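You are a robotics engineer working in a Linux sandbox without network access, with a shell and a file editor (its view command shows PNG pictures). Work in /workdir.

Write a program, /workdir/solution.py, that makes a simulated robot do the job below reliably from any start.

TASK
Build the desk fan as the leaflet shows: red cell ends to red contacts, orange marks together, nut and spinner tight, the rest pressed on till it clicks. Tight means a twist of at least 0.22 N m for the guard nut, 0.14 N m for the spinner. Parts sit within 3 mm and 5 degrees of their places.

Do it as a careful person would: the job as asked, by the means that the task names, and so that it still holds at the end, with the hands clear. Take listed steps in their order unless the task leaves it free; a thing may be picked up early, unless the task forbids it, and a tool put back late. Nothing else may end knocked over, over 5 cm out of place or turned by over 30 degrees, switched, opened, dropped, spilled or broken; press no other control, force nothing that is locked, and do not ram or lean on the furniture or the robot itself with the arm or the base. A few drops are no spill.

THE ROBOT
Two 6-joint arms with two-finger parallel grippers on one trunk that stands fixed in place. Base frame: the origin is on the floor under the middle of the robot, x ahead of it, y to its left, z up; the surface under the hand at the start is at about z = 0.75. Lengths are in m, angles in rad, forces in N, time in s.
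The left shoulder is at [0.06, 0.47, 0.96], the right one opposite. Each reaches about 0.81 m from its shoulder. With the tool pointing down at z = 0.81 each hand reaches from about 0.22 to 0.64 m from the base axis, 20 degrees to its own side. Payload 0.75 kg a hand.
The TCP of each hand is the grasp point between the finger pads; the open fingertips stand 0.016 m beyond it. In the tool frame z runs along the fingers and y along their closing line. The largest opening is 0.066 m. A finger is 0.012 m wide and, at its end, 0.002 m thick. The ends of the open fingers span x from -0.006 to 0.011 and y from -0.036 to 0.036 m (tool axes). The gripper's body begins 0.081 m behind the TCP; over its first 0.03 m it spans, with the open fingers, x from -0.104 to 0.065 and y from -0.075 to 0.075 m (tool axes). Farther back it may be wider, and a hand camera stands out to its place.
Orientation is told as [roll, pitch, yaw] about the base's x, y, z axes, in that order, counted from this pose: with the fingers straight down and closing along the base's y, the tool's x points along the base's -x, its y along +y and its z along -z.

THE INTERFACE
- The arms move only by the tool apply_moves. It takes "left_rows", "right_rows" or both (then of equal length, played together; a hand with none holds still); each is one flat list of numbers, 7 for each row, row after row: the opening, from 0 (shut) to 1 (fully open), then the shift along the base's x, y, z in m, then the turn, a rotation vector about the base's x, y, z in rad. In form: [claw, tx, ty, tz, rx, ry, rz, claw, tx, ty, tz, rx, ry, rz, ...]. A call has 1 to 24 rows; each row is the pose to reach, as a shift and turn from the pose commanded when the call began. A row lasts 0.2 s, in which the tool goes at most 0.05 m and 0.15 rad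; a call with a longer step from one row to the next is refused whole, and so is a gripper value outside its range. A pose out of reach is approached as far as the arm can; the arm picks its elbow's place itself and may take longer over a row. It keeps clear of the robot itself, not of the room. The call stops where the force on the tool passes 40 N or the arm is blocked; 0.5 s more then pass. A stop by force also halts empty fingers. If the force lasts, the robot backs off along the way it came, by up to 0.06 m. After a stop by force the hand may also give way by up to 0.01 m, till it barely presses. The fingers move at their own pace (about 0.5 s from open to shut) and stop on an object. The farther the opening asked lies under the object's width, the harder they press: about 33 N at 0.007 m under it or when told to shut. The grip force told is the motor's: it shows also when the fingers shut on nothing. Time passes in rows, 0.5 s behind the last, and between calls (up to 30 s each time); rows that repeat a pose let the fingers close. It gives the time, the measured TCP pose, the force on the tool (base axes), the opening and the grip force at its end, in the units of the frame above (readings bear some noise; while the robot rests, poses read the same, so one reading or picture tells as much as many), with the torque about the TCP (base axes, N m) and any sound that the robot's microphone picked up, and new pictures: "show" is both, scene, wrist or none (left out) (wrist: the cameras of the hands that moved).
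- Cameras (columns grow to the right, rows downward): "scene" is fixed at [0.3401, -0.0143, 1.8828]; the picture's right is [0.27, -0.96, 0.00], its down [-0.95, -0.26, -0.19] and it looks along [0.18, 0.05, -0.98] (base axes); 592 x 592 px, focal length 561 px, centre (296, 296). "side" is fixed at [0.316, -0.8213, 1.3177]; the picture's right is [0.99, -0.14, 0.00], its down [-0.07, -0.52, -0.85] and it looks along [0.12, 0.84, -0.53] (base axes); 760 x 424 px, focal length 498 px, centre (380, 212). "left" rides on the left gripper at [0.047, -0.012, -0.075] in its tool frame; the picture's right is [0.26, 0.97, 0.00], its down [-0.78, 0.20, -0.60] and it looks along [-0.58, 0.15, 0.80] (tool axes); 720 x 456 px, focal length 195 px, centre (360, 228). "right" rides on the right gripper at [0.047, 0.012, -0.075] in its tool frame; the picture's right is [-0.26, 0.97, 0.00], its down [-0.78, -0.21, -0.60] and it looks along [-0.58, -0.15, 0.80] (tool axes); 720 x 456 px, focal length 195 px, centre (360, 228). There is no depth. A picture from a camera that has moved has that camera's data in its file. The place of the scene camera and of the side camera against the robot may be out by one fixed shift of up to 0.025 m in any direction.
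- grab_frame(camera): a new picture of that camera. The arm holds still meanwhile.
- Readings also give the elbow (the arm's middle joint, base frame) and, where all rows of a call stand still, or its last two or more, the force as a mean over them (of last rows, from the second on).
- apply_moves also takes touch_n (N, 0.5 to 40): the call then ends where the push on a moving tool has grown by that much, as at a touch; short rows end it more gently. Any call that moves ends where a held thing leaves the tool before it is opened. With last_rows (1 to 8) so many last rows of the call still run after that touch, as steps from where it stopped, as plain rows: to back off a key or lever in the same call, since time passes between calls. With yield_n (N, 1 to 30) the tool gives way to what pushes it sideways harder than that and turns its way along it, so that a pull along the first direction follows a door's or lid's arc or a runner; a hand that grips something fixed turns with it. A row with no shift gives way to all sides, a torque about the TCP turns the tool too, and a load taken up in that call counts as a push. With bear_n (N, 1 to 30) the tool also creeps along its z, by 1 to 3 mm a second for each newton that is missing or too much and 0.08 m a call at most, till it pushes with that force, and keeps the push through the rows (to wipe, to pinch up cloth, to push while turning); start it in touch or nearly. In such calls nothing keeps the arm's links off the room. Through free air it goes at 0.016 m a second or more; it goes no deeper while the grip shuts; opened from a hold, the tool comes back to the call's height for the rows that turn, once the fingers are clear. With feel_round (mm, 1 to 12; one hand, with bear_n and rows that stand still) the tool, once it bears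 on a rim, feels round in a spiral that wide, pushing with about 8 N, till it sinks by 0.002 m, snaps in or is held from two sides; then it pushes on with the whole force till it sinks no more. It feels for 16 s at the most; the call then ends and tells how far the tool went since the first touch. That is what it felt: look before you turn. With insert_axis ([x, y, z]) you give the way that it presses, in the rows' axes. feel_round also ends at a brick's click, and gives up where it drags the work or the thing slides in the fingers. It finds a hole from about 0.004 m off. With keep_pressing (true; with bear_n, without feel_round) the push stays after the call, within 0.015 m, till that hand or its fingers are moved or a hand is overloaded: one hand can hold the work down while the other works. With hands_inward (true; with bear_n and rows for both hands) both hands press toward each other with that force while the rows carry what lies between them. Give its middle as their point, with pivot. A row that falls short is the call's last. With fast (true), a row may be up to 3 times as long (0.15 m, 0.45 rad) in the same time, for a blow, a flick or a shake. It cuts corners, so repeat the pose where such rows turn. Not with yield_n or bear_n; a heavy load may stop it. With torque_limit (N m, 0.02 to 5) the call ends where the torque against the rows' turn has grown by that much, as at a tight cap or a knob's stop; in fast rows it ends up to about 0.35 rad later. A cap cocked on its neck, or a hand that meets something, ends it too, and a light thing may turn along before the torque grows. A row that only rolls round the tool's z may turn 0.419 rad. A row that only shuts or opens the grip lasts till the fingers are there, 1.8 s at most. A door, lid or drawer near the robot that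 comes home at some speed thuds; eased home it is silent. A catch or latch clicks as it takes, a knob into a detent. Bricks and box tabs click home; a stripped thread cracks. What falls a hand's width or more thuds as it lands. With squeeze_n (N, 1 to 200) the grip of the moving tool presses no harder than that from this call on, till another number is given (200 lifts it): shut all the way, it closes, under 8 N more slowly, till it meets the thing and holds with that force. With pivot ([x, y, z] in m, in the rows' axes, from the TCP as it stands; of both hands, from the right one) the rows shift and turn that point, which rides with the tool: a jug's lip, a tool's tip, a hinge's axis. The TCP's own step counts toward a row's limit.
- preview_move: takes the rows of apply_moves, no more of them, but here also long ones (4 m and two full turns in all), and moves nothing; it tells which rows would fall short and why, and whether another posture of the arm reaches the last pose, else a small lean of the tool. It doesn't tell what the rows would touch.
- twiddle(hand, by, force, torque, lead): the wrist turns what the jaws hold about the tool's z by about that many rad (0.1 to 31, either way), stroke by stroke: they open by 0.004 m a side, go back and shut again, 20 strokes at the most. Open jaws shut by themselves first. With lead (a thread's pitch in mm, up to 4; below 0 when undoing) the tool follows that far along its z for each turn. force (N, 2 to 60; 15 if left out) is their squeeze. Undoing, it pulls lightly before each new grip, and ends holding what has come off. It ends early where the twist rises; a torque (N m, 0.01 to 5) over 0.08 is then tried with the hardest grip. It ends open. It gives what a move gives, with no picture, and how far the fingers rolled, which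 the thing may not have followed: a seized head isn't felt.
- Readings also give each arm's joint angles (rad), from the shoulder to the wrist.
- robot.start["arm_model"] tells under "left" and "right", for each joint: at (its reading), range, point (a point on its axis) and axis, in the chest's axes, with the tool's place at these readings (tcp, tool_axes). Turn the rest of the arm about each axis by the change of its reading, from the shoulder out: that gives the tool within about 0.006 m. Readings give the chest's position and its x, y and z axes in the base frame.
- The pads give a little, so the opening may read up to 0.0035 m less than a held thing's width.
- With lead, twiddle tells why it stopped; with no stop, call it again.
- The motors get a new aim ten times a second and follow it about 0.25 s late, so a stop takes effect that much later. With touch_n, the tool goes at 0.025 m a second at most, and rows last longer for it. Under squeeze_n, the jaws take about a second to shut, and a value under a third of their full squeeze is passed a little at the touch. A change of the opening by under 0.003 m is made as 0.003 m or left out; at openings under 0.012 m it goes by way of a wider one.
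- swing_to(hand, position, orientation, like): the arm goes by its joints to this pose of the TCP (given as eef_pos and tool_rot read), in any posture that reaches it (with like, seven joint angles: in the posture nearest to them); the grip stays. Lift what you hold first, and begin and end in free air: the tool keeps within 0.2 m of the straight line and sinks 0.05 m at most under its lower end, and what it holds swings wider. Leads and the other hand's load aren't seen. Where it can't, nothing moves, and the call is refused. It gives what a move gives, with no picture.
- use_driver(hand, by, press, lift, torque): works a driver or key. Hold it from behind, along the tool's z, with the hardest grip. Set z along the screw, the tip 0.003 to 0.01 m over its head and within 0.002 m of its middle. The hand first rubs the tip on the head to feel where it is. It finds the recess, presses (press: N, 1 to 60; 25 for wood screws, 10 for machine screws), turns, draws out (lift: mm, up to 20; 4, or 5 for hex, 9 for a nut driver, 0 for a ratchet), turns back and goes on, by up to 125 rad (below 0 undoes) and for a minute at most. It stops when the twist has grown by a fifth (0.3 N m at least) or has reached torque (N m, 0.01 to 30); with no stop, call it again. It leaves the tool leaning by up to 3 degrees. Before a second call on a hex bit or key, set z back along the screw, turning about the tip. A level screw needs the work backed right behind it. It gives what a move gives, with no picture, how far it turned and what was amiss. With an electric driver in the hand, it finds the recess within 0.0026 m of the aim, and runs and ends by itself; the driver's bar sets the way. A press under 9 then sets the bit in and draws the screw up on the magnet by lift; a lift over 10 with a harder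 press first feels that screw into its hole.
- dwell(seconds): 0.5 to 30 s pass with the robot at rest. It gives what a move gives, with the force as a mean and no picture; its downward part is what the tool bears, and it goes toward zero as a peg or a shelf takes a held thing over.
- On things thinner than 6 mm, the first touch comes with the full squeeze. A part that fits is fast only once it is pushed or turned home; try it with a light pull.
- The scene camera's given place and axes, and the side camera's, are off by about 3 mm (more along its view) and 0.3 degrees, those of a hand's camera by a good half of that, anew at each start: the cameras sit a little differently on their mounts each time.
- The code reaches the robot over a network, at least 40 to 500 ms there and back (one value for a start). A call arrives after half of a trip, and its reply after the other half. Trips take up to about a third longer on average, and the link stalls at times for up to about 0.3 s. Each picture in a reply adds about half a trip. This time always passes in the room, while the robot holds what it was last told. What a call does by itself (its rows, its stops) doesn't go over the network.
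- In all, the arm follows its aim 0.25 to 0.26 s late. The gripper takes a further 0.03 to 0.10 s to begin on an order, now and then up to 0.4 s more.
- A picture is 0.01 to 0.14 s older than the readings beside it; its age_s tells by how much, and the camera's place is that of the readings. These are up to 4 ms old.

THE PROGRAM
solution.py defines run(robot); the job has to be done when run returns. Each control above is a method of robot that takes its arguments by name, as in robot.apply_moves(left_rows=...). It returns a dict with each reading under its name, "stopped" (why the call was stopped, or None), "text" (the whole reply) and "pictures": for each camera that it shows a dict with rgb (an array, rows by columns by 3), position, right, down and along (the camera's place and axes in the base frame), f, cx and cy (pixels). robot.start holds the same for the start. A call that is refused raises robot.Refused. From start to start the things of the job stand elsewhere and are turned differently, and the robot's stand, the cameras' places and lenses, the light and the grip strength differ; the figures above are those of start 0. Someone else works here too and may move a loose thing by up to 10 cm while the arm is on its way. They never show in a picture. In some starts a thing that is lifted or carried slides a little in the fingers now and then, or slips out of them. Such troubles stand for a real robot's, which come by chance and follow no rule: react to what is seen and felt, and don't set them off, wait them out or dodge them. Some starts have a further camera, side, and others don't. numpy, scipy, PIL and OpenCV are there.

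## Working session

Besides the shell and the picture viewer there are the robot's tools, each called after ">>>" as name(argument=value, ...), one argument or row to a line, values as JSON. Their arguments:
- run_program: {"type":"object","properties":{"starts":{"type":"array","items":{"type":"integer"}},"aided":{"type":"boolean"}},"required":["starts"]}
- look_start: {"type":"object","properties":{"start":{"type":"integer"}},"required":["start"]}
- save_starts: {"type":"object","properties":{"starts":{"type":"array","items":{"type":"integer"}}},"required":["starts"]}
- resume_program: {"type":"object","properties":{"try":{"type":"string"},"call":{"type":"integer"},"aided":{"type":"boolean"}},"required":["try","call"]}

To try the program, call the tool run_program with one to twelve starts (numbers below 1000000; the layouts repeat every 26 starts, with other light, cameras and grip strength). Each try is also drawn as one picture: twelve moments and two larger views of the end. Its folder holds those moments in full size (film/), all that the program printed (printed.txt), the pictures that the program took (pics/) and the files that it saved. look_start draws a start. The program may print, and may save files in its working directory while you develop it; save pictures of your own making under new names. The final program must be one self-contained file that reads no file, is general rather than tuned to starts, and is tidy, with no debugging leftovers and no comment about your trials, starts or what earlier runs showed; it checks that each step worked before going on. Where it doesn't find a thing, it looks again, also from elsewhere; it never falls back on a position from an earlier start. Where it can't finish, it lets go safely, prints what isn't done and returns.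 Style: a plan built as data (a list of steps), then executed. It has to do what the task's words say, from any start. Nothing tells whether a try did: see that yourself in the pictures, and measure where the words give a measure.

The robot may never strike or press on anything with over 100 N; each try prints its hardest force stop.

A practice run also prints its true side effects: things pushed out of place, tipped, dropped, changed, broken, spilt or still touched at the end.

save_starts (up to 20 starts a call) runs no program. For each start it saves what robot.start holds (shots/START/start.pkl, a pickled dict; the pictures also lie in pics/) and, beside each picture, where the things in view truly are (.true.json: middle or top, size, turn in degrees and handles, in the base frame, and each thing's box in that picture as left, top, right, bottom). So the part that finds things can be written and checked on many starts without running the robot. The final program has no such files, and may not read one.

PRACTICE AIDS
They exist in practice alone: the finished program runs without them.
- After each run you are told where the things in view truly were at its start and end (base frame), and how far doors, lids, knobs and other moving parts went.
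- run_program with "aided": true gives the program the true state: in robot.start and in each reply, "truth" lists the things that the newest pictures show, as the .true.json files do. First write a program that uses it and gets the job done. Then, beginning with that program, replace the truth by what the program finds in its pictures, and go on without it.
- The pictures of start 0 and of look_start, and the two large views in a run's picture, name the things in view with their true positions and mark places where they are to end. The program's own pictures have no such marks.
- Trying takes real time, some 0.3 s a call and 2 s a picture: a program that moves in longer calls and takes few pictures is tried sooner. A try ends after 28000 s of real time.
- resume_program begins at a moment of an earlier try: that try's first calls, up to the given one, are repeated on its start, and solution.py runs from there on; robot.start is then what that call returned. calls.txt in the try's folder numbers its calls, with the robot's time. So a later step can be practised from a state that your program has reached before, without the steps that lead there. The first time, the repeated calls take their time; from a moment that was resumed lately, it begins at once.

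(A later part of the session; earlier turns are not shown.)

```bash
cd /workdir && wc -l src/*.py && cat src/i_skills.py
```

```text
  119 src/a_head.py
  227 src/b_shapes.py
  180 src/c_view.py
  157 src/d_belief.py
  253 src/e_arm.py
  147 src/f_find.py
  286 src/g_bench.py
  147 src/h_plan.py
  532 src/i_skills.py
 2048 total
# ---------------------------------------------------------------- the work

@dataclass(frozen=True)
class Step:
    """One step of the leaflet. Lengths are in mm.

    onto, seat: the part that takes it, and its place on that part; entry: how far
    over that place it meets the other part; push: where fingertips can press on it;
    thread: the length and pitch of its thread; twist: the torque (N m) that makes it tight;
    handle: where the fan can be carried by it.
    """
    name: str
    shape: Shape
    action: Callable
    onto: str = None
    seat: tuple = (0, 0, 0)
    entry: float = 0.0
    push: Grip = None
    thread: tuple = (0, 0)
    twist: float = 0.0
    handle: Grip = None


class Builder:
    """Carries out the steps."""

    FORCES = (12, 18, 23)
    STROKE = 2.65

    def __init__(self, robot, plan):
        self.plan = plan
        self.troubles = Trouble, robot.Refused, ValueError
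        self.bench = Bench(robot, {step.name: step.shape for step in plan})
        self.parts = self.bench.parts
        self.steps = {self.parts[step.name]: step for step in plan}
        self.base = self.parts[plan[0].name]
        self.site = self.choose_site()

    # ------------------------------------------------------------ taking and putting

    def opening_at(self, part, tool):
        """The widest opening round the part that leaves the fingers room at this pose."""
        for margin in (14, 11, 8, 6):
            opening = min((part.grip.width + margin) * MM, FULL_OPENING)
            if self.bench.room(gripper_cloud(opening), [tool], self.bench.group(part))[0] > 2.5 * MM:
                break
        return opening

    def check_lying(self, arm, part):
        """Looks whether a loose part is where it should be."""
        view = self.bench.look(arm, part)
        fit = self.bench.refit(view, part, ON_TABLE if part.stands() else PROPPED)
        unlike = self.bench.group(part) == [part] and self.bench.likeness(view, part) < 0.45
        if (fit or 0) < FIT_ENOUGH or unlike or not self.bench.right_way_round(view, part):
            self.bench.mislay(part)
            raise Trouble(f"the {part.name} is not where it was")

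    def check_load(self, arm, view):
        """Sees how the load sits in the fingers."""
        fit = self.bench.refit(view, arm.load, IN_HAND, arm.tool.pose() @ FINGERTIPS)
        if (fit or 0) < 0.2 or not self.bench.right_way_round(view, arm.load):
            raise Trouble(f"the {arm.load.name} sits badly in the fingers")

    def take(self, part, carry):
        if np.isinf(carry.cost):
            self.bench.mislay(part)
            raise Trouble(f"there is no way to get hold of the {part.name}")
        arm, grip = carry.arm, part.grip
        cloud = moved(inverse(part.pose()), self.bench.cloud_of(part))
        wide = cloud[length(cloud[:, :2]) > (grip.aside + grip.width / 2 - 6) * MM]
        tool = part.pose() @ carry.hold
        clear = moved(part.pose(), wide)[:, 2].max() - moved(tool, gripper_cloud(0))[:, 2].min()
        arm.opening = FULL_OPENING
        self.bench.travel(arm, raised(tool, clear + 30 * MM))
        self.check_lying(arm, part)
        tool = part.pose() @ carry.hold
        arm.set_opening(self.opening_at(part, tool))
        arm.settle(raised(tool, clear + 3 * MM))
        arm.sink_to(tool[2, 3])
        arm.set_opening(0, squeeze_n=200)
        if not grip.width - 5 < arm.width / MM < grip.width + 4:
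            raise Trouble(f"the fingers missed the {part.name}")
        part.strayed = has_fallen(part)
        local = inverse(arm.tool.pose()) @ part.pose()
        part.put(arm.tool, pose((0, -(local @ carry.hold @ FINGERTIPS)[1, 3], 0)) @ local)
        part.loosen(arm.tool.pose() @ FINGERTIPS, spread((0.8, 0.3, 0.8), 3 if grip.aside else 1))
        arm.load, arm.load_width = part, arm.width
        self.bench.lift(arm, 30 * MM)
        self.check_load(arm, self.bench.look(arm, part))

    def release(self, arm, onto=None):
        """Lets the load go where it is and rises clear of it."""
        part, arm.load = arm.load, None
        arm.relax()
        part.attach(onto)
        arm.set_opening(self.opening_at(part, arm.tool.pose()))
        self.withdraw(arm, part)

    def withdraw(self, arm, part):
        tips = (arm.tool.pose() @ FINGERTIPS)[2, 3]
        self.bench.lift(arm, np.clip(self.bench.cloud_of(part)[:, 2].max() - tips, 0, 40 * MM) + 25 * MM)
        arm.set_opening(FULL_OPENING)

    def put_down(self, arm, goal):
        part = arm.load
        self.bench.travel(arm, raised(goal @ inverse(part.local), 25 * MM))
        self.check_load(arm, self.bench.look(arm, part))
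        tool = goal @ inverse(part.local)
        arm.settle(raised(tool, 6 * MM))
        arm.sink_to(tool[2, 3] - 1.5 * MM)
        landed = pose((*(part.middle() - moved(goal, part.shape.middle * UP))[:2], 0)) @ goal
        self.release(arm)
        part.put(None, landed)
        part.loosen(pose(part.middle()), 1.5 * ON_TABLE[0])
        if part.strayed:
            self.bench.need(part)
        else:
            self.check_lying(arm, part)

    def shift(self, part, goals, costs):
        """Moves a part on the table to the best of these poses."""
        carry = Planner(self.bench, part).direct(goals, costs)
        self.take(part, carry)
        self.put_down(carry.arm, carry.goal)

    # ------------------------------------------------------------ the building site

    def height_of(self, step):
        return step.seat[2] * MM + (self.height_of(self.steps[self.parts[step.onto]]) if step.onto else 0)

    def keep_off(self, step):
        """How far from the fan's axis a part has to lie, to be out of the way and yet to be got at in its turn."""
        high = self.height_of(step) + step.shape.top > 60 * MM
        return (0.14 + step.shape.radius) if high else (0.1 + step.shape.extent)

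    def stations(self, part):
        return Planner(self.bench, part).stations(self.site, 0 if part is self.base else self.keep_off(self.steps[part]))

    def in_the_way(self, site):
        return [step for step in self.plan[1:] for part in [self.parts[step.name]]
                if part.known and not part.parent and length(part.middle()[:2] - site) < self.keep_off(step)]

    def choose_site(self):
        """A place between the arms that both reach at the fan's full height, with little in the way."""
        middle = np.mean([arm.stand.place()[:2] for arm in self.bench.arms], axis=0)
        sites = middle + [(x, y) for x in (0.245, 0.26, 0.275) for y in (-0.045, -0.03, -0.015)]
        reach = np.max([length(sites - arm.stand.place()[:2]) for arm in self.bench.arms], axis=0)
        costs = (40 * reach + [len(self.in_the_way(site)) for site in sites]
                 + 10 * ramp(on_map(depth_in(1 - self.bench.foreign), sites), 0.085, 0.06))
        return sites[costs.argmin()]

    def clear_site(self, but=None):
        for step in self.in_the_way(self.site):
            if step is not but:
                part = self.parts[step.name]
                self.bench.need(part)
                self.shift(part, *self.stations(part))

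    def keep_site(self, step, leeway):
        """Clears away what has come in the way of the work, and fetches the fan back if it has wandered."""
        self.clear_site(but=step)
        if length(self.base.place()[:2] - self.site) > leeway and not self.in_the_way(self.site):
            self.shift(self.base, pose((*self.site, TABLE)) @ spins(10), 0.0)

    def make_room(self, part):
        """Moves away whatever lies nearest to the part."""
        nearest = min((other for other in self.bench.known(but=[part]) if not other.parent),
                      key=lambda other: length(other.middle()[:2] - part.middle()[:2]) - other.shape.radius)
        self.shift(nearest, *self.stations(nearest))

    def set_up(self, step):
        """Clears the site and sets the base there, turned to suit the parts that have to match its direction."""
        self.site = self.choose_site()
        for _ in range(2):
            if self.in_the_way(self.site):
                self.clear_site()
                self.bench.need(self.base)
        goals, costs = pose((*self.site, TABLE)) @ spins(10), 0.0
        for other in self.plan:
            if other.shape in (CELL, LID) and self.parts[other.name].known:
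                planner = Planner(self.bench, self.parts[other.name])
                seat = pose(np.multiply(other.seat, MM)) @ unturned(planner.part)
                costs += np.min([(planner.taking(arm) + arm.strain(goals[:, None] @ seat @ planner.holds)).min(1, initial=12)
                                 for arm in self.bench.arms], axis=0)
        self.shift(self.base, goals, costs)

    # ------------------------------------------------------------ fitting a part

    def seats(self, step):
        """The poses in which the step's part is in its place."""
        seat = self.parts[step.onto].pose() @ pose(np.multiply(step.seat, MM))
        if step.shape is CELL:
            seat = seat @ about_y(np.pi / 2)
        return seat @ spins(360 if step.shape is LID else 10)

    def misfit(self, step):
        """How far the part is from its place: sideways and upward (mm), and turned (degrees)."""
        frame = self.parts[step.name].pose()
        error = inverse(self.seats(step)[0]) @ frame
        shift = frame[:3, 3] - self.seats(step)[0, :3, 3]
        turn = length(difference(pose(), error)[3:]) if step.shape is LID else angle_between(error[:3, 2], UP)
        return length(shift[:2]) / MM, shift[2] / MM, turn / DEG

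    def seated(self, step, height=0.0):
        """The part's pose in its support when it is this high (mm) over its place, turned about its axis as it is now."""
        seat = self.seats(step)[0]
        spin = about_z(heading((inverse(seat) @ self.parts[step.name].pose())[:3, 0]))
        return inverse(self.parts[step.onto].pose()) @ raised(seat, height * MM) @ spin

    def look_at_fan(self, arm):
        view = self.bench.look(arm, self.base, arm.load)
        if arm.load:
            self.check_load(arm, view)
        fit = self.bench.refit(view, self.base, ON_TABLE, least=70)
        if fit is not None and fit < FIT_ENOUGH:
            raise Trouble("the fan is not where it was")
        return view

    def inspect(self, arm, step):
        """Looks whether the part lies on its place, and tells how high over it. If not, it counts as loose."""
        part = self.parts[step.name]
        expected = self.seated(step, np.clip(self.misfit(step)[1], 0, step.thread[0] + 3))
        part.known = False
        try:
            view = self.bench.look(arm, self.base)
        finally:
            part.known = True
        self.base.loosen(self.base.pose(), ON_TABLE[0])
        part.loosen(pose(part.middle()), SEATED[0])
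        self.bench.belief.absorb(self.bench.outlines(view, self.bench.group(self.base)))
        fit = self.bench.refit(view, part, SEATED, expected=expected)
        aside, height, turn = self.misfit(step)
        if (fit or 0) < (0.15 if step.twist else 0.38) or not self.bench.right_way_round(view, part):
            part.lose()
            raise Trouble(f"the {part.name} is not on its place")
        if aside > 3 or turn > (4 if step.shape is LID else 10) or height > step.thread[0] + 7:
            part.attach(None)
            raise Trouble(f"the {part.name} lies askew")
        return height

    def fetch(self, step):
        """Gets the part into a hand in a grip that suits its place."""
        part = self.parts[step.name]
        for attempt in range(5):
            carry = Planner(self.bench, part).toward(self.seats(step), self.base.place()[:2], self.keep_off(step))
            if np.isinf(carry.cost) and not attempt and part.cloud()[:, 2].min() < TABLE + 4 * MM:
                self.make_room(part)
                continue
            seat = inverse(self.parts[step.onto].pose()) @ carry.goal
            self.take(part, carry)
            if carry.last:
                return carry.arm, seat
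            self.put_down(carry.arm, carry.goal)
        raise Trouble(f"no good grip on the {part.name} came about")

    def lay_on(self, step):
        """Brings the part onto its place, as far as it goes without force. The hand keeps hold of it."""
        part, support = self.parts[step.name], self.parts[step.onto]
        arm, seat = self.fetch(step)

        def tool(height):
            return raised(support.pose() @ seat @ inverse(part.local), height)

        top = self.bench.cloud_of(self.base)[:, 2].max()
        hover = top - moved(support.pose() @ seat, part.shape.cloud)[:, 2].min() + 22 * MM
        if part.shape.radius > 25 * MM:
            self.bench.travel(arm, pose(0.06 * (tool(0)[:3, 0] - tool(0)[:3, 2]) * [1, 1, 0]) @ tool(hover), above=True)
            self.look_at_fan(arm)
        for _ in range(3):
            self.bench.travel(arm, tool(hover))
            self.look_at_fan(arm)
            held = part.local
            arm.settle(tool((step.entry + 3) * MM), within=0.9 * MM)
            arm.sounds.clear()
            arm.sink_to(tool(step.thread[0] * MM)[2, 3])
            if self.has_entered(arm, step):
                return arm
            self.bench.lift(arm, 15 * MM)
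            if (abs(difference(held, part.local)) > spread(3, 5)).any():
                break
        raise Trouble(f"the {part.name} does not go on")

    def has_entered(self, arm, step):
        """Looks whether the part in the hand has found its way onto its place."""
        self.check_load(arm, self.bench.look(arm, self.base, arm.load))
        _, height, turn = self.misfit(step)
        return arm.clicked() or height < max(step.entry - 3, step.thread[0] + 2.5) and turn < 6

    def press_home(self, arm, part):
        """Presses harder and harder till the part clicks, and then once more."""
        goal = raised(arm.tool.pose(), -2 * MM)
        for force in self.FORCES:
            arm.press(goal, force)
            goal[2, 3] = arm.tool.place()[2] - 2 * MM
            if arm.clicked():
                arm.press(goal, min(force + 3, 20))
            if arm.clicked() or arm.push() > 30:
                break

    def reach_for(self, part, grip, tilts, depth=0.0):
        """Brings the open hand that suits best over a part on the fan."""
        arm, hold = Planner(self.bench, part).reaching(grip.holds(tilts, depth), grip.width)
        arm.opening = FULL_OPENING
        self.bench.travel(arm, raised(part.pose() @ hold, 25 * MM))
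        return arm, hold

    def tamp(self, step):
        """Presses the part home with the fingertips."""
        part = self.parts[step.name]
        tilts, depth = (range(66, 115, 8), -8.5) if step.shape is CELL else (TILTS[:4], 0)
        arm, hold = self.reach_for(part, step.push, tilts, depth)
        self.inspect(arm, step)
        tool = part.pose() @ hold
        arm.set_opening(step.push.width * MM)
        arm.settle(raised(tool, 4 * MM))
        arm.sounds.clear()
        arm.sink_to(tool[2, 3])
        self.press_home(arm, part)
        arm.relax()
        self.withdraw(arm, part)
        return arm

    def make_fast(self, step):
        """From now on the part counts as sitting exactly in its place."""
        part = self.parts[step.name]
        part.put(self.parts[step.onto], self.seated(step))
        part.loosen(part.pose(), spread(0.3, 0.4))
        if step.handle:
            self.base.grip = Grip(step.handle.width, step.handle.low + self.height_of(step) / MM)

    def click_on(self, step):
        part = self.parts[step.name]
        if not part.parent:
            arm = self.lay_on(step)
            if arm.points_down():
                self.press_home(arm, part)
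                if not arm.clicked() and not self.has_entered(arm, step):
                    raise Trouble(f"the {part.name} has turned in the fingers")
            self.release(arm, self.parts[step.onto])
            if self.inspect(arm, step) < 2.5 and arm.clicked():
                return self.make_fast(step)
        arm = self.tamp(step)
        if self.inspect(arm, step) > (2.5 if arm.clicked() else 1.2):
            raise Trouble(f"the {part.name} does not click home")
        return self.make_fast(step)

    def slip_on(self, step):
        """Puts on a part that a nut is going to hold."""
        part = self.parts[step.name]
        if part.parent:
            arm, _ = self.reach_for(part, part.grip, TILTS[:4])
        else:
            arm = self.lay_on(step)
            if step.push and arm.points_down():
                arm.press(raised(arm.tool.pose(), -2 * MM), self.FORCES[1])
            self.release(arm, self.parts[step.onto])
        if self.inspect(arm, step) > 2.5:
            part.attach(None)
            raise Trouble(f"the {part.name} sits too high")
        self.make_fast(step)

    # ------------------------------------------------------------ screwing

    def grip_on_axis(self, arm, step, squeeze):
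        """Takes hold of a nut with the wrist rolled back and its axis on the thread's."""
        part, grip = self.parts[step.name], step.shape.grip

        def tool():
            place = self.parts[step.onto].pose() @ along_z(part.local[2, 3] + 5 * MM + FINGERTIPS[2, 3])
            return from_polar(arm, *polar(arm, place)[:3], roll=-self.STROKE)

        arm.set_opening((grip.width + 14) * MM)
        arm.swing_joints(arm.angles_for(raised(tool(), 12 * MM)))
        part.loosen(part.pose(), spread((0, 0, 0.5), 0))
        self.look_at_fan(arm)
        arm.settle(tool())
        arm.set_opening(0, squeeze_n=squeeze)
        if abs(arm.width / MM - grip.width) > 5:
            part.lose()
            raise Trouble(f"the fingers missed the {part.name}")

    def tighten(self, arm, twist):
        """Turns on in small steps, pressing the fan onto the table, till the torque is well over `twist`."""
        arm.set_opening(0, squeeze_n=200)
        arm.bear(9)
        slack = 0
        while arm.command[5] < self.STROKE and slack < 6:
            arm.send([arm.command + [0, 0, 0, 0, 0, 4 * DEG]] * 2)
            torque = arm.reply[arm.hand + "_ft_torque"][2]
            if torque > 1.4 * twist + 0.17:
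                return True
            slack = slack + 1 if torque < 0.13 else 0
        return False

    def screw_on(self, step):
        part, (thread, pitch) = self.parts[step.name], step.thread
        if not part.parent:
            arm = self.lay_on(step)
            arm.press(raised(arm.tool.pose(), -2 * MM), 2)
            self.release(arm, self.parts[step.onto])
            self.inspect(arm, step)
        arm, _ = self.reach_for(part, part.grip, [0])
        home = self.base.place()
        for _ in range(int(thread / pitch * np.pi / self.STROKE) + 5):
            self.grip_on_axis(arm, step, 15)
            arm.bear(2)
            homeward = np.clip(home - self.base.place(), -3 * MM, 3 * MM) * [1, 1, 0]
            end = np.r_[joint_angles(pose(homeward) @ chain(arm.command)[-1])[:5], self.STROKE]
            free = arm.send(np.linspace(arm.command, end, 15)[1:], torque_limit=0.12)
            turns = (arm.joints.angles[5] + self.STROKE) / (2 * np.pi)
            part.local = along_z(max(part.local[2, 3] - turns * pitch * MM, step.seat[2] * MM))
            if not free and self.tighten(arm, step.twist):
                break
        else:
            raise Trouble(f"the {part.name} does not get tight")
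        arm.bear(0)
        arm.set_opening(self.opening_at(part, arm.tool.pose()))
        self.withdraw(arm, part)
        self.bench.refit(self.look_at_fan(arm), part, ON_THREAD, expected=part.local)
        if self.misfit(step)[1] > 2.8:
            raise Trouble(f"the {part.name} is jammed")
        self.make_fast(step)

    # ------------------------------------------------------------ the whole job

    def set_aside(self, arm):
        """Sets the load down on a free spot, allowing for its hanging lower than is known."""
        part = arm.load
        stations, costs = self.stations(part)
        tools = stations @ inverse(part.local)
        tool = tools[np.argmin(arm.strain(tools) + costs)]
        self.bench.lift(arm, 40 * MM)
        self.bench.travel(arm, raised(tool, 50 * MM))
        self.bench.lift(arm, -45 * MM)
        arm.sink_to(tool[2, 3])
        self.release(arm)

    def let_go(self, arm):
        """Sets down whatever the hand holds, and draws it clear."""
        part = arm.load
        if part:
            arm.load = None
            arm.send([arm.command] * 3)
            arm.load, arm.load_width = part if arm.width > 0.5 * MM else None, arm.width
        step = self.steps.get(arm.load)
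        if step and step.onto and np.less(self.misfit(step), (8, step.entry, 10)).all():
            return self.release(arm, self.parts[step.onto])
        if arm.load:
            self.set_aside(arm)
        if part:
            self.bench.mislay(part)
        elif arm.tool.place()[2] < 1.0:
            arm.relax()
            arm.set_opening(arm.width + 10 * MM)
            self.bench.lift(arm, 50 * MM)

    def locate(self, step):
        """Finds the step's part. One that is nowhere else may have dropped into its place, and is looked for there."""
        part = self.parts[step.name]
        strayed = part.strayed
        self.bench.need(self.base)
        found = self.bench.find(part)
        if strayed and step.onto and (not found or np.less(self.misfit(step), (4, step.entry, 10)).all()):
            part.put(self.parts[step.onto], self.seated(step, step.thread[0]))
            part.known, part.strayed = True, False
        if not part.known:
            raise Trouble(f"the {part.name} is not to be seen")

    def carry_out(self, step):
        """Tries a step till it has worked, each time from what is seen then."""
        self.bench.mishaps.clear()
        for attempt in range(8):
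            try:
                if attempt:
                    for arm in self.bench.arms:
                        self.let_go(arm)
                        self.bench.park(arm)
                if not self.bench.surveyed:
                    self.bench.survey()
                self.locate(step)
                if step.onto and not self.parts[step.name].parent and attempt < 5:
                    self.keep_site(step, (30 if attempt > 2 else 60) * MM)
                step.action(self, step)
                return True
            except self.troubles as trouble:
                print(f"{step.name}: {trouble}")
                self.bench.mishaps += [arm.tool.pose() for arm in self.bench.arms]
        return False

    def finish(self):
        for arm in self.bench.arms:
            for action in (self.let_go, self.bench.park):
                try:
                    action(arm)
                except self.troubles as trouble:
                    print(f"{arm.hand} arm: {trouble}")


def unturned(part):
    """The part's attitude as it would be if it pointed along x."""
    frame = pose(turn=part.pose()[:3, :3])
    return about_z(-heading(frame[:3, 2 if part.shape is CELL else 0])) @ frame


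PLAN = [
    Step("base", BASE, Builder.set_up),
    Step("first cell", CELL, Builder.click_on, "base", (0, -38, 14), entry=16, push=Grip(7, -3.5, 3.5)),
    Step("second cell", CELL, Builder.click_on, "base", (0, 38, 14), entry=16, push=Grip(7, -3.5, 3.5)),
    Step("lid", LID, Builder.click_on, "base", (0, 0, 20), entry=7, push=Grip(34, 26), handle=LID.grip),
    Step("speed wheel", WHEEL, Builder.click_on, "lid", (46, 0, 11), entry=11, push=Grip(0, 18)),
    Step("column", COLUMN, Builder.click_on, "lid", (0, 0, -15), entry=42, push=Grip(0, 86), handle=COLUMN.grip),
    Step("motor pod", POD, Builder.click_on, "column", (0, 0, 74), entry=13, push=Grip(38, 44), handle=Grip(8, 91)),
    Step("deep guard", GUARD, Builder.slip_on, "motor pod", (0, 0, 44), entry=21),
    Step("guard nut", NUT, Builder.screw_on, "motor pod", (0, 0, 47), entry=17, thread=(8, 1.25), twist=0.22),
    Step("propeller", PROPELLER, Builder.slip_on, "motor pod", (0, 0, 66), entry=35, push=Grip(22, 23)),
    Step("spinner", SPINNER, Builder.screw_on, "motor pod", (0, 0, 91), entry=10, thread=(7, 1.1), twist=0.14,
         handle=SPINNER.grip),
    Step("domed guard", DOME, Builder.click_on, "deep guard", (0, 0, 38.5), entry=7, push=Grip(33, 42),
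         handle=DOME.grip),
    Step("hub cap", CAP, Builder.click_on, "domed guard", (0, 0, 35), entry=8, push=Grip(0, 18)),
]


def run(robot):
    builder = Builder(robot, PLAN)
    steps = list(PLAN)
    try:
        while steps and builder.carry_out(steps[0]):
            steps.pop(0)
    finally:
        builder.finish()
        print("Not done: " + ", ".join(step.name for step in steps) if steps else "The fan is built.")
```

```bash
cd /workdir && cat src/g_bench.py
```

```text
# ---------------------------------------------------------------- looking and moving about the bench

def polar(arm, frame):
    """A pose of the tool as heading and distance from the shoulder, height, tilt outward, lean and roll."""
    away = frame[:2, 3] - arm.shoulder[:2]
    turn = about_y(np.pi) @ about_z(-heading(away)) @ frame
    pitch, lean, roll = Rotation.from_matrix(turn[:3, :3]).as_euler("YXZ")
    return np.array([heading(away), length(away), frame[2, 3], -pitch, lean, roll])


def from_polar(arm, direction, distance, z, tilt=0.0, lean=0.0, roll=0.0):
    return (pose((*arm.shoulder[:2], z), direction * UP) @ pose((distance, 0, 0), (0, np.pi - tilt, 0))
            @ about_x(lean) @ about_z(roll))


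def straight(start, end, pitch):
    """Poses from behind `start` up to `end`."""
    step = difference(start, end)
    count = 1 + int(max(length(step[:3]) / pitch, length(step[3:]) / 0.12))
    return [pose(start[:3, 3] + share * step[:3], share * step[3:]) @ pose(turn=start[:3, :3])
            for share in np.arange(1, count + 1) / count]


# Poses, as in `polar` for the left arm, from which a hand looks the table over: degrees, m, m, degrees, degrees.
SURVEY = [(-40, 0.42, 1.0, 0, 0), (-45, 0.52, 0.9, 0, -80), (-25, 0.45, 0.9, -15, 0), (-15, 0.45, 0.9, 0, 80),
          (-15, 0.55, 0.9, 25, 0)]
LOOKOUTS = [(-62, 0.45, 1.03, 0, 0), (-38, 0.55, 1.0, 20, 0), (-10, 0.55, 1.0, 20, 0), (-15, 0.3, 1.0, 0, 0)]

# By how much a part may have shifted since it was last seen: first as is usual, then after a mishap.
ON_TABLE = spread((1, 1, 0.2), (0, 0, 1.5)), spread((6, 6, 0.2), (0, 0, 8))
PROPPED = spread(1.5, 3), spread((6, 6, 4), 8)
IN_HAND = spread((0.6, 0.25, 0.6), (0.8, 1.5, 1)), spread((4, 0.6, 4), (3, 12, 6))
SEATED = spread((0.5, 0.5, 2), 1.2), spread(4, 7)
ON_THREAD = (spread((0.2, 0.2, 2), 0.3),)
CARRIED_OFF = ON_TABLE[0], spread((50, 50, 0), (0, 0, 5))

FIT_ENOUGH = 0.25


class Bench:
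    """The arms, the parts and what is in the way.

    foreign: where MAP is covered by other things than table and parts;
    mishaps: poses of a tool in which the present step has gone wrong.
    """

    def __init__(self, robot, shapes):
        self.robot = robot
        self.belief = Belief()
        self.camera = Body(self.belief, None, View.told_pose(robot.start["pictures"]["scene"]), spread(12, 0.35))
        self.arms = [Arm(robot, self.belief, hand) for hand in ("left", "right")]
        self.parts = {name: Part(self.belief, name, shape) for name, shape in shapes.items()}
        self.foreign = np.zeros(MAP.shape[:2], np.uint8)
        self.mishaps = []
        self.surveyed = False
        for arm in self.arms:
            self.belief.absorb([Outline(View(robot.start["pictures"][arm.hand], arm.camera), Fingers(arm), [])])

    def known(self, but=()):
        return [part for part in self.parts.values() if part.known and part not in but]

    def missing(self):
        return [part for part in self.parts.values() if not part.known]

    def group(self, *parts):
        """These parts and all that sits on them."""
        return [other for other in self.known() if any(other.rides_on(part) for part in parts)]

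    def cloud_of(self, part):
        return np.vstack([other.cloud() for other in self.group(part)])

    def mislay(self, part):
        """Gives up a part's place. The partly built fan is not searched for, but fitted anew from where it was."""
        if self.group(part) == [part]:
            part.lose()
        else:
            part.put(None, pose((*part.place()[:2], TABLE), heading(part.pose()[:3, 0]) * UP))
            part.loosen(part.pose(), ON_TABLE[1])

    def nearer_arm(self, place):
        return min(self.arms, key=lambda arm: length(place[:2] - arm.shoulder[:2]))

    # ------------------------------------------------------------ looking

    def outlines(self, view, parts):
        return outlines_of(view, parts, self.known())

    def look(self, arm, *unsure):
        """Takes a picture with a hand's camera and corrects the arm by all parts in it but the unsure ones."""
        view = arm.view()
        unsure = self.group(*unsure, *(part for part in self.known() if part.strayed))
        self.belief.absorb(self.outlines(view, self.known(but=unsure)))
        return view

    def refit(self, view, part, doubts, frame=None, least=20, expected=None):
        """Fits a part, with all that sits on it, to the picture; a wider doubt has to earn its place.

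        The first doubt is about the `expected` pose in the part's parent, if one is given.
        Tells how well they agree, or None if fewer than `least` edge points are in sight.
        """
        before, outcomes = self.belief.saved(), []
        if agreement(self.outlines(view, self.group(part)))[1] < least:
            return None
        for rank, doubt in enumerate(doubts):
            self.belief.restore(before)
            if rank == 0 and expected is not None:
                part.put(part.parent, expected)
            part.loosen(pose(part.middle()) if frame is None else frame, doubt)
            self.belief.absorb(self.outlines(view, self.group(part)))
            fit, count = agreement(self.outlines(view, self.group(part)))
            if rank == 0 or fit > FIT_ENOUGH:
                outcomes.append((fit - rank * (0.06 + 1 / np.sqrt(count + 1)), fit, self.belief.saved()))
        _, fit, state = max(outcomes, key=lambda outcome: outcome[0])
        self.belief.restore(state)
        return fit

    def likeness(self, view, part, reach=0.0, steps=1):
        view.explain(self.known(but=[part]))
        return Guess(part.shape, part.pose()).improved(view, self.known(but=[part]), reach, steps).score

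    def right_way_round(self, view, part):
        """Tells whether the part's red or orange patch is where it is thought to be, if that is in sight."""
        points = moved(part.pose(), part.shape.sign)
        pixels = view.project(points[~hidden_by(self.known(), points, view.eye())])
        red = view.sample(view.paint("red"), pixels)[view.shows(pixels)] if len(pixels) else []
        return len(red) < 5 or np.mean(red) > 0.25

    def pick_out(self, view, parts, fallen):
        """Finds what the picture shows of these parts on the table, the large ones first."""
        for small in (False, True):
            view.explain(self.known())
            wanted = [part for part in parts if part.shape.small == small]
            for part, guess in share_out(view, {part: sightings(view, part.shape, self.known(), fallen) for part in wanted}):
                self.adopt(view, part, guess)

    def adopt(self, view, part, guess):
        part.put(None, guess.frame)
        part.known = True
        part.loosen(pose(part.middle()), spread((20, 20, 0), (0, 0, 5)))
        self.belief.absorb(self.outlines(view, [part]), search=False)
        part.loosen(pose(part.middle()), (ON_TABLE if part.stands() else PROPPED)[0])

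    def overview(self, fallen=True):
        """Checks by the scene camera that the loose parts are where they were, and looks for the missing ones."""
        view = View(self.robot.grab_frame(camera="scene")["pictures"]["scene"], self.camera)
        view.open *= view.outside(cloud for arm in self.arms for cloud in arm.clouds())
        for part in self.known():
            group = self.group(part)
            in_sight = view.shows(view.project(part.cloud())) & ~hidden_by(self.known(group), part.cloud(), view.eye())
            if part.parent or in_sight.mean() < 0.9:
                continue
            if group == [part] and self.likeness(view, part, 5 * MM, 11) < 0.5:
                part.lose()
            elif group != [part] and agreement(self.outlines(view, group))[0] < 0.4:
                self.refit(view, part, CARRIED_OFF)
        self.pick_out(view, self.missing(), fallen)
        seen = from_above(view, view.outside(part.cloud() for part in self.known()), TABLE) > 0.9
        foreign = np.uint8(seen & (from_above(view, view.paint("green"), TABLE) < 0.5))
        self.foreign[seen] = cv2.morphologyEx(foreign, cv2.MORPH_OPEN, np.ones((4, 4)))[seen]

    def tour(self, arm, stops):
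        """Takes a hand's camera round these poses, yielding its pictures."""
        for direction, distance, z, tilt, roll in stops:
            goal = from_polar(arm, arm.side * direction * DEG, distance, z, tilt * DEG, 0, arm.side * roll * DEG)
            self.travel(arm, goal, above=True)
            yield self.look(arm)

    def survey(self):
        """Finds the parts and learns the errors of both arms from them."""
        for arm in sorted(self.arms, key=lambda arm: arm.tool.place()[0]):
            self.park(arm)
        self.overview(fallen=False)
        for arm in self.arms:
            for view in self.tour(arm, SURVEY):
                self.pick_out(view, self.missing(), fallen=False)
        self.surveyed = True

    def examine(self, part):
        """Sees from close by how a part lies."""
        arm = self.nearer_arm(part.middle())
        direction, distance, z = polar(arm, pose(part.middle()))[:3]
        arm.opening = FULL_OPENING
        aim = from_polar(arm, direction, min(distance, 0.7), z, 45 * DEG * ramp(distance, 0.5, 0.75))
        self.travel(arm, aim @ along_z(-0.08), above=True)
        part.lose()
        view = self.look(arm)
        view.explain(self.known())
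        guesses = sightings(view, part.shape, self.known(), fallen=True)
        guesses.append(Guess(part.shape, part.pose()).improved(view, self.known(), 5 * MM, 21))
        for guess in guesses:
            guess.score += 0.1 * (length(guess.middle() - part.middle()) < 15 * MM)
        for _, guess in share_out(view, {part: best_of(guesses)}):
            self.adopt(view, part, guess)

    def search(self, part):
        """Looks for a missing part from ever more places, yielding after each."""
        for arm in self.arms:
            self.park(arm)
        yield self.overview()
        for arm in sorted(self.arms, key=lambda arm: arm is not self.nearer_arm(part.place())):
            for view in self.tour(arm, LOOKOUTS):
                yield self.pick_out(view, [part], fallen=True)

    def confirm(self, part):
        if part.known and part.strayed:
            self.examine(part)
            part.strayed = not part.known
        return part.known

    def find(self, part):
        """Tells whether the part's place is known, after a search if need be."""
        return self.confirm(part) or any(self.confirm(part) for _ in self.search(part))

    def need(self, part):
        self.overview()
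        if not self.find(part):
            raise Trouble(f"the {part.name} is not to be seen")

    # ------------------------------------------------------------ moving

    def room(self, cloud, frames, but=()):
        """For each pose, how far the cloud keeps from all parts except those in `but`."""
        points = placed(np.asarray(frames), cloud)
        gaps = np.full(len(points), Shape.MARGIN * MM)
        low, high = points.min(1), points.max(1)
        for part in self.known(but):
            frame = part.pose()
            near = length(np.clip(frame[:3, 3], low, high) - frame[:3, 3]) < part.shape.extent + 0.03
            if near.any():
                gaps[near] = np.minimum(gaps[near], part.shape.gap(moved(inverse(frame), points[near])).min(1))
        return gaps

    def route(self, arm, goal, above):
        """Poses that lead up and across, no higher than needed, and down to the goal unless `above` will do."""
        start, end = polar(arm, arm.tool.pose()), polar(arm, goal)
        cloud = gripper_cloud(max(arm.width, arm.opening))
        if arm.load:
            cloud = np.vstack([cloud, moved(arm.load.local, arm.load.shape.cloud)])

        def within_reach(direction, distance, z, tilt, lean, roll):
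            wrist_height = min(z + LINKS[5] * np.cos(tilt) * np.cos(lean) - arm.shoulder[2], 0.55)
            distance = min(distance, np.sqrt(0.597 ** 2 - wrist_height ** 2) + LINKS[5] * np.sin(tilt))
            frame = from_polar(arm, direction, distance, z, tilt, lean, roll)
            twist, bend = arm.angles_for(frame)[3:5]
            if tilt > 0 and bend * np.cos(twist) < 0.15:
                return within_reach(direction, distance, z, tilt - 2 * DEG, lean, roll)
            return frame

        def leg(first, last):
            change = (last - first) / [0.06, 0.035, 0.03, 0.1, 0.1, 0.11]
            return [within_reach(*values) for values in np.linspace(first, last, 2 + int(length(change)))]

        for height in max(start[2], end[2]) + np.arange(0, 0.32, 0.02):
            first, last = (np.r_[values[:2], height, values[3:]] for values in (start, end))
            across = leg(first, last)
            lowest = placed(np.array(across), cloud)[..., 2].min()
            if min(self.room(cloud, across, self.group(arm.load)).min(), lowest - TABLE) > 18 * MM:
                down = leg(last, end)[1:-1] + [goal]
                if above:
                    down = down[:np.cumprod(self.room(cloud, down, self.group(arm.load)) > 18 * MM).sum()]
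                return leg(start, first)[1:-1] + across + down
        raise Trouble(f"the {arm.hand} arm finds no free way")

    def drive(self, arm, goal, above=False):
        """Goes to the goal by a free way. One stop is put down to the friction of a stretched arm."""
        for _ in range(2):
            step = difference(arm.tool.pose(), goal)
            near = length(step[:2]) < 8 * MM and length(step[3:]) < 0.15
            *way, end = [arm.tool.pose(), goal] if near else self.route(arm, goal, above)
            arm.trim = np.zeros(6)
            if arm.follow(way + straight(way[-1], end, 12 * MM) + [end, end]):
                return
        raise Trouble(f"the {arm.hand} arm was stopped on its way")

    def park(self, arm):
        goal = from_polar(arm, -arm.side * 88 * DEG, 0.24, 1.02)
        if length(goal[:3, 3] - arm.tool.place()) > 0.05:
            self.drive(arm, goal)

    def travel(self, arm, goal, above=False):
        """Goes to the goal, once the other arm is out of the way."""
        self.park(self.arms[arm is self.arms[0]])
        self.drive(arm, goal, above)

    def lift(self, arm, height):
        arm.follow(straight(arm.tool.pose(), raised(arm.tool.pose(), height), 12 * MM))
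```

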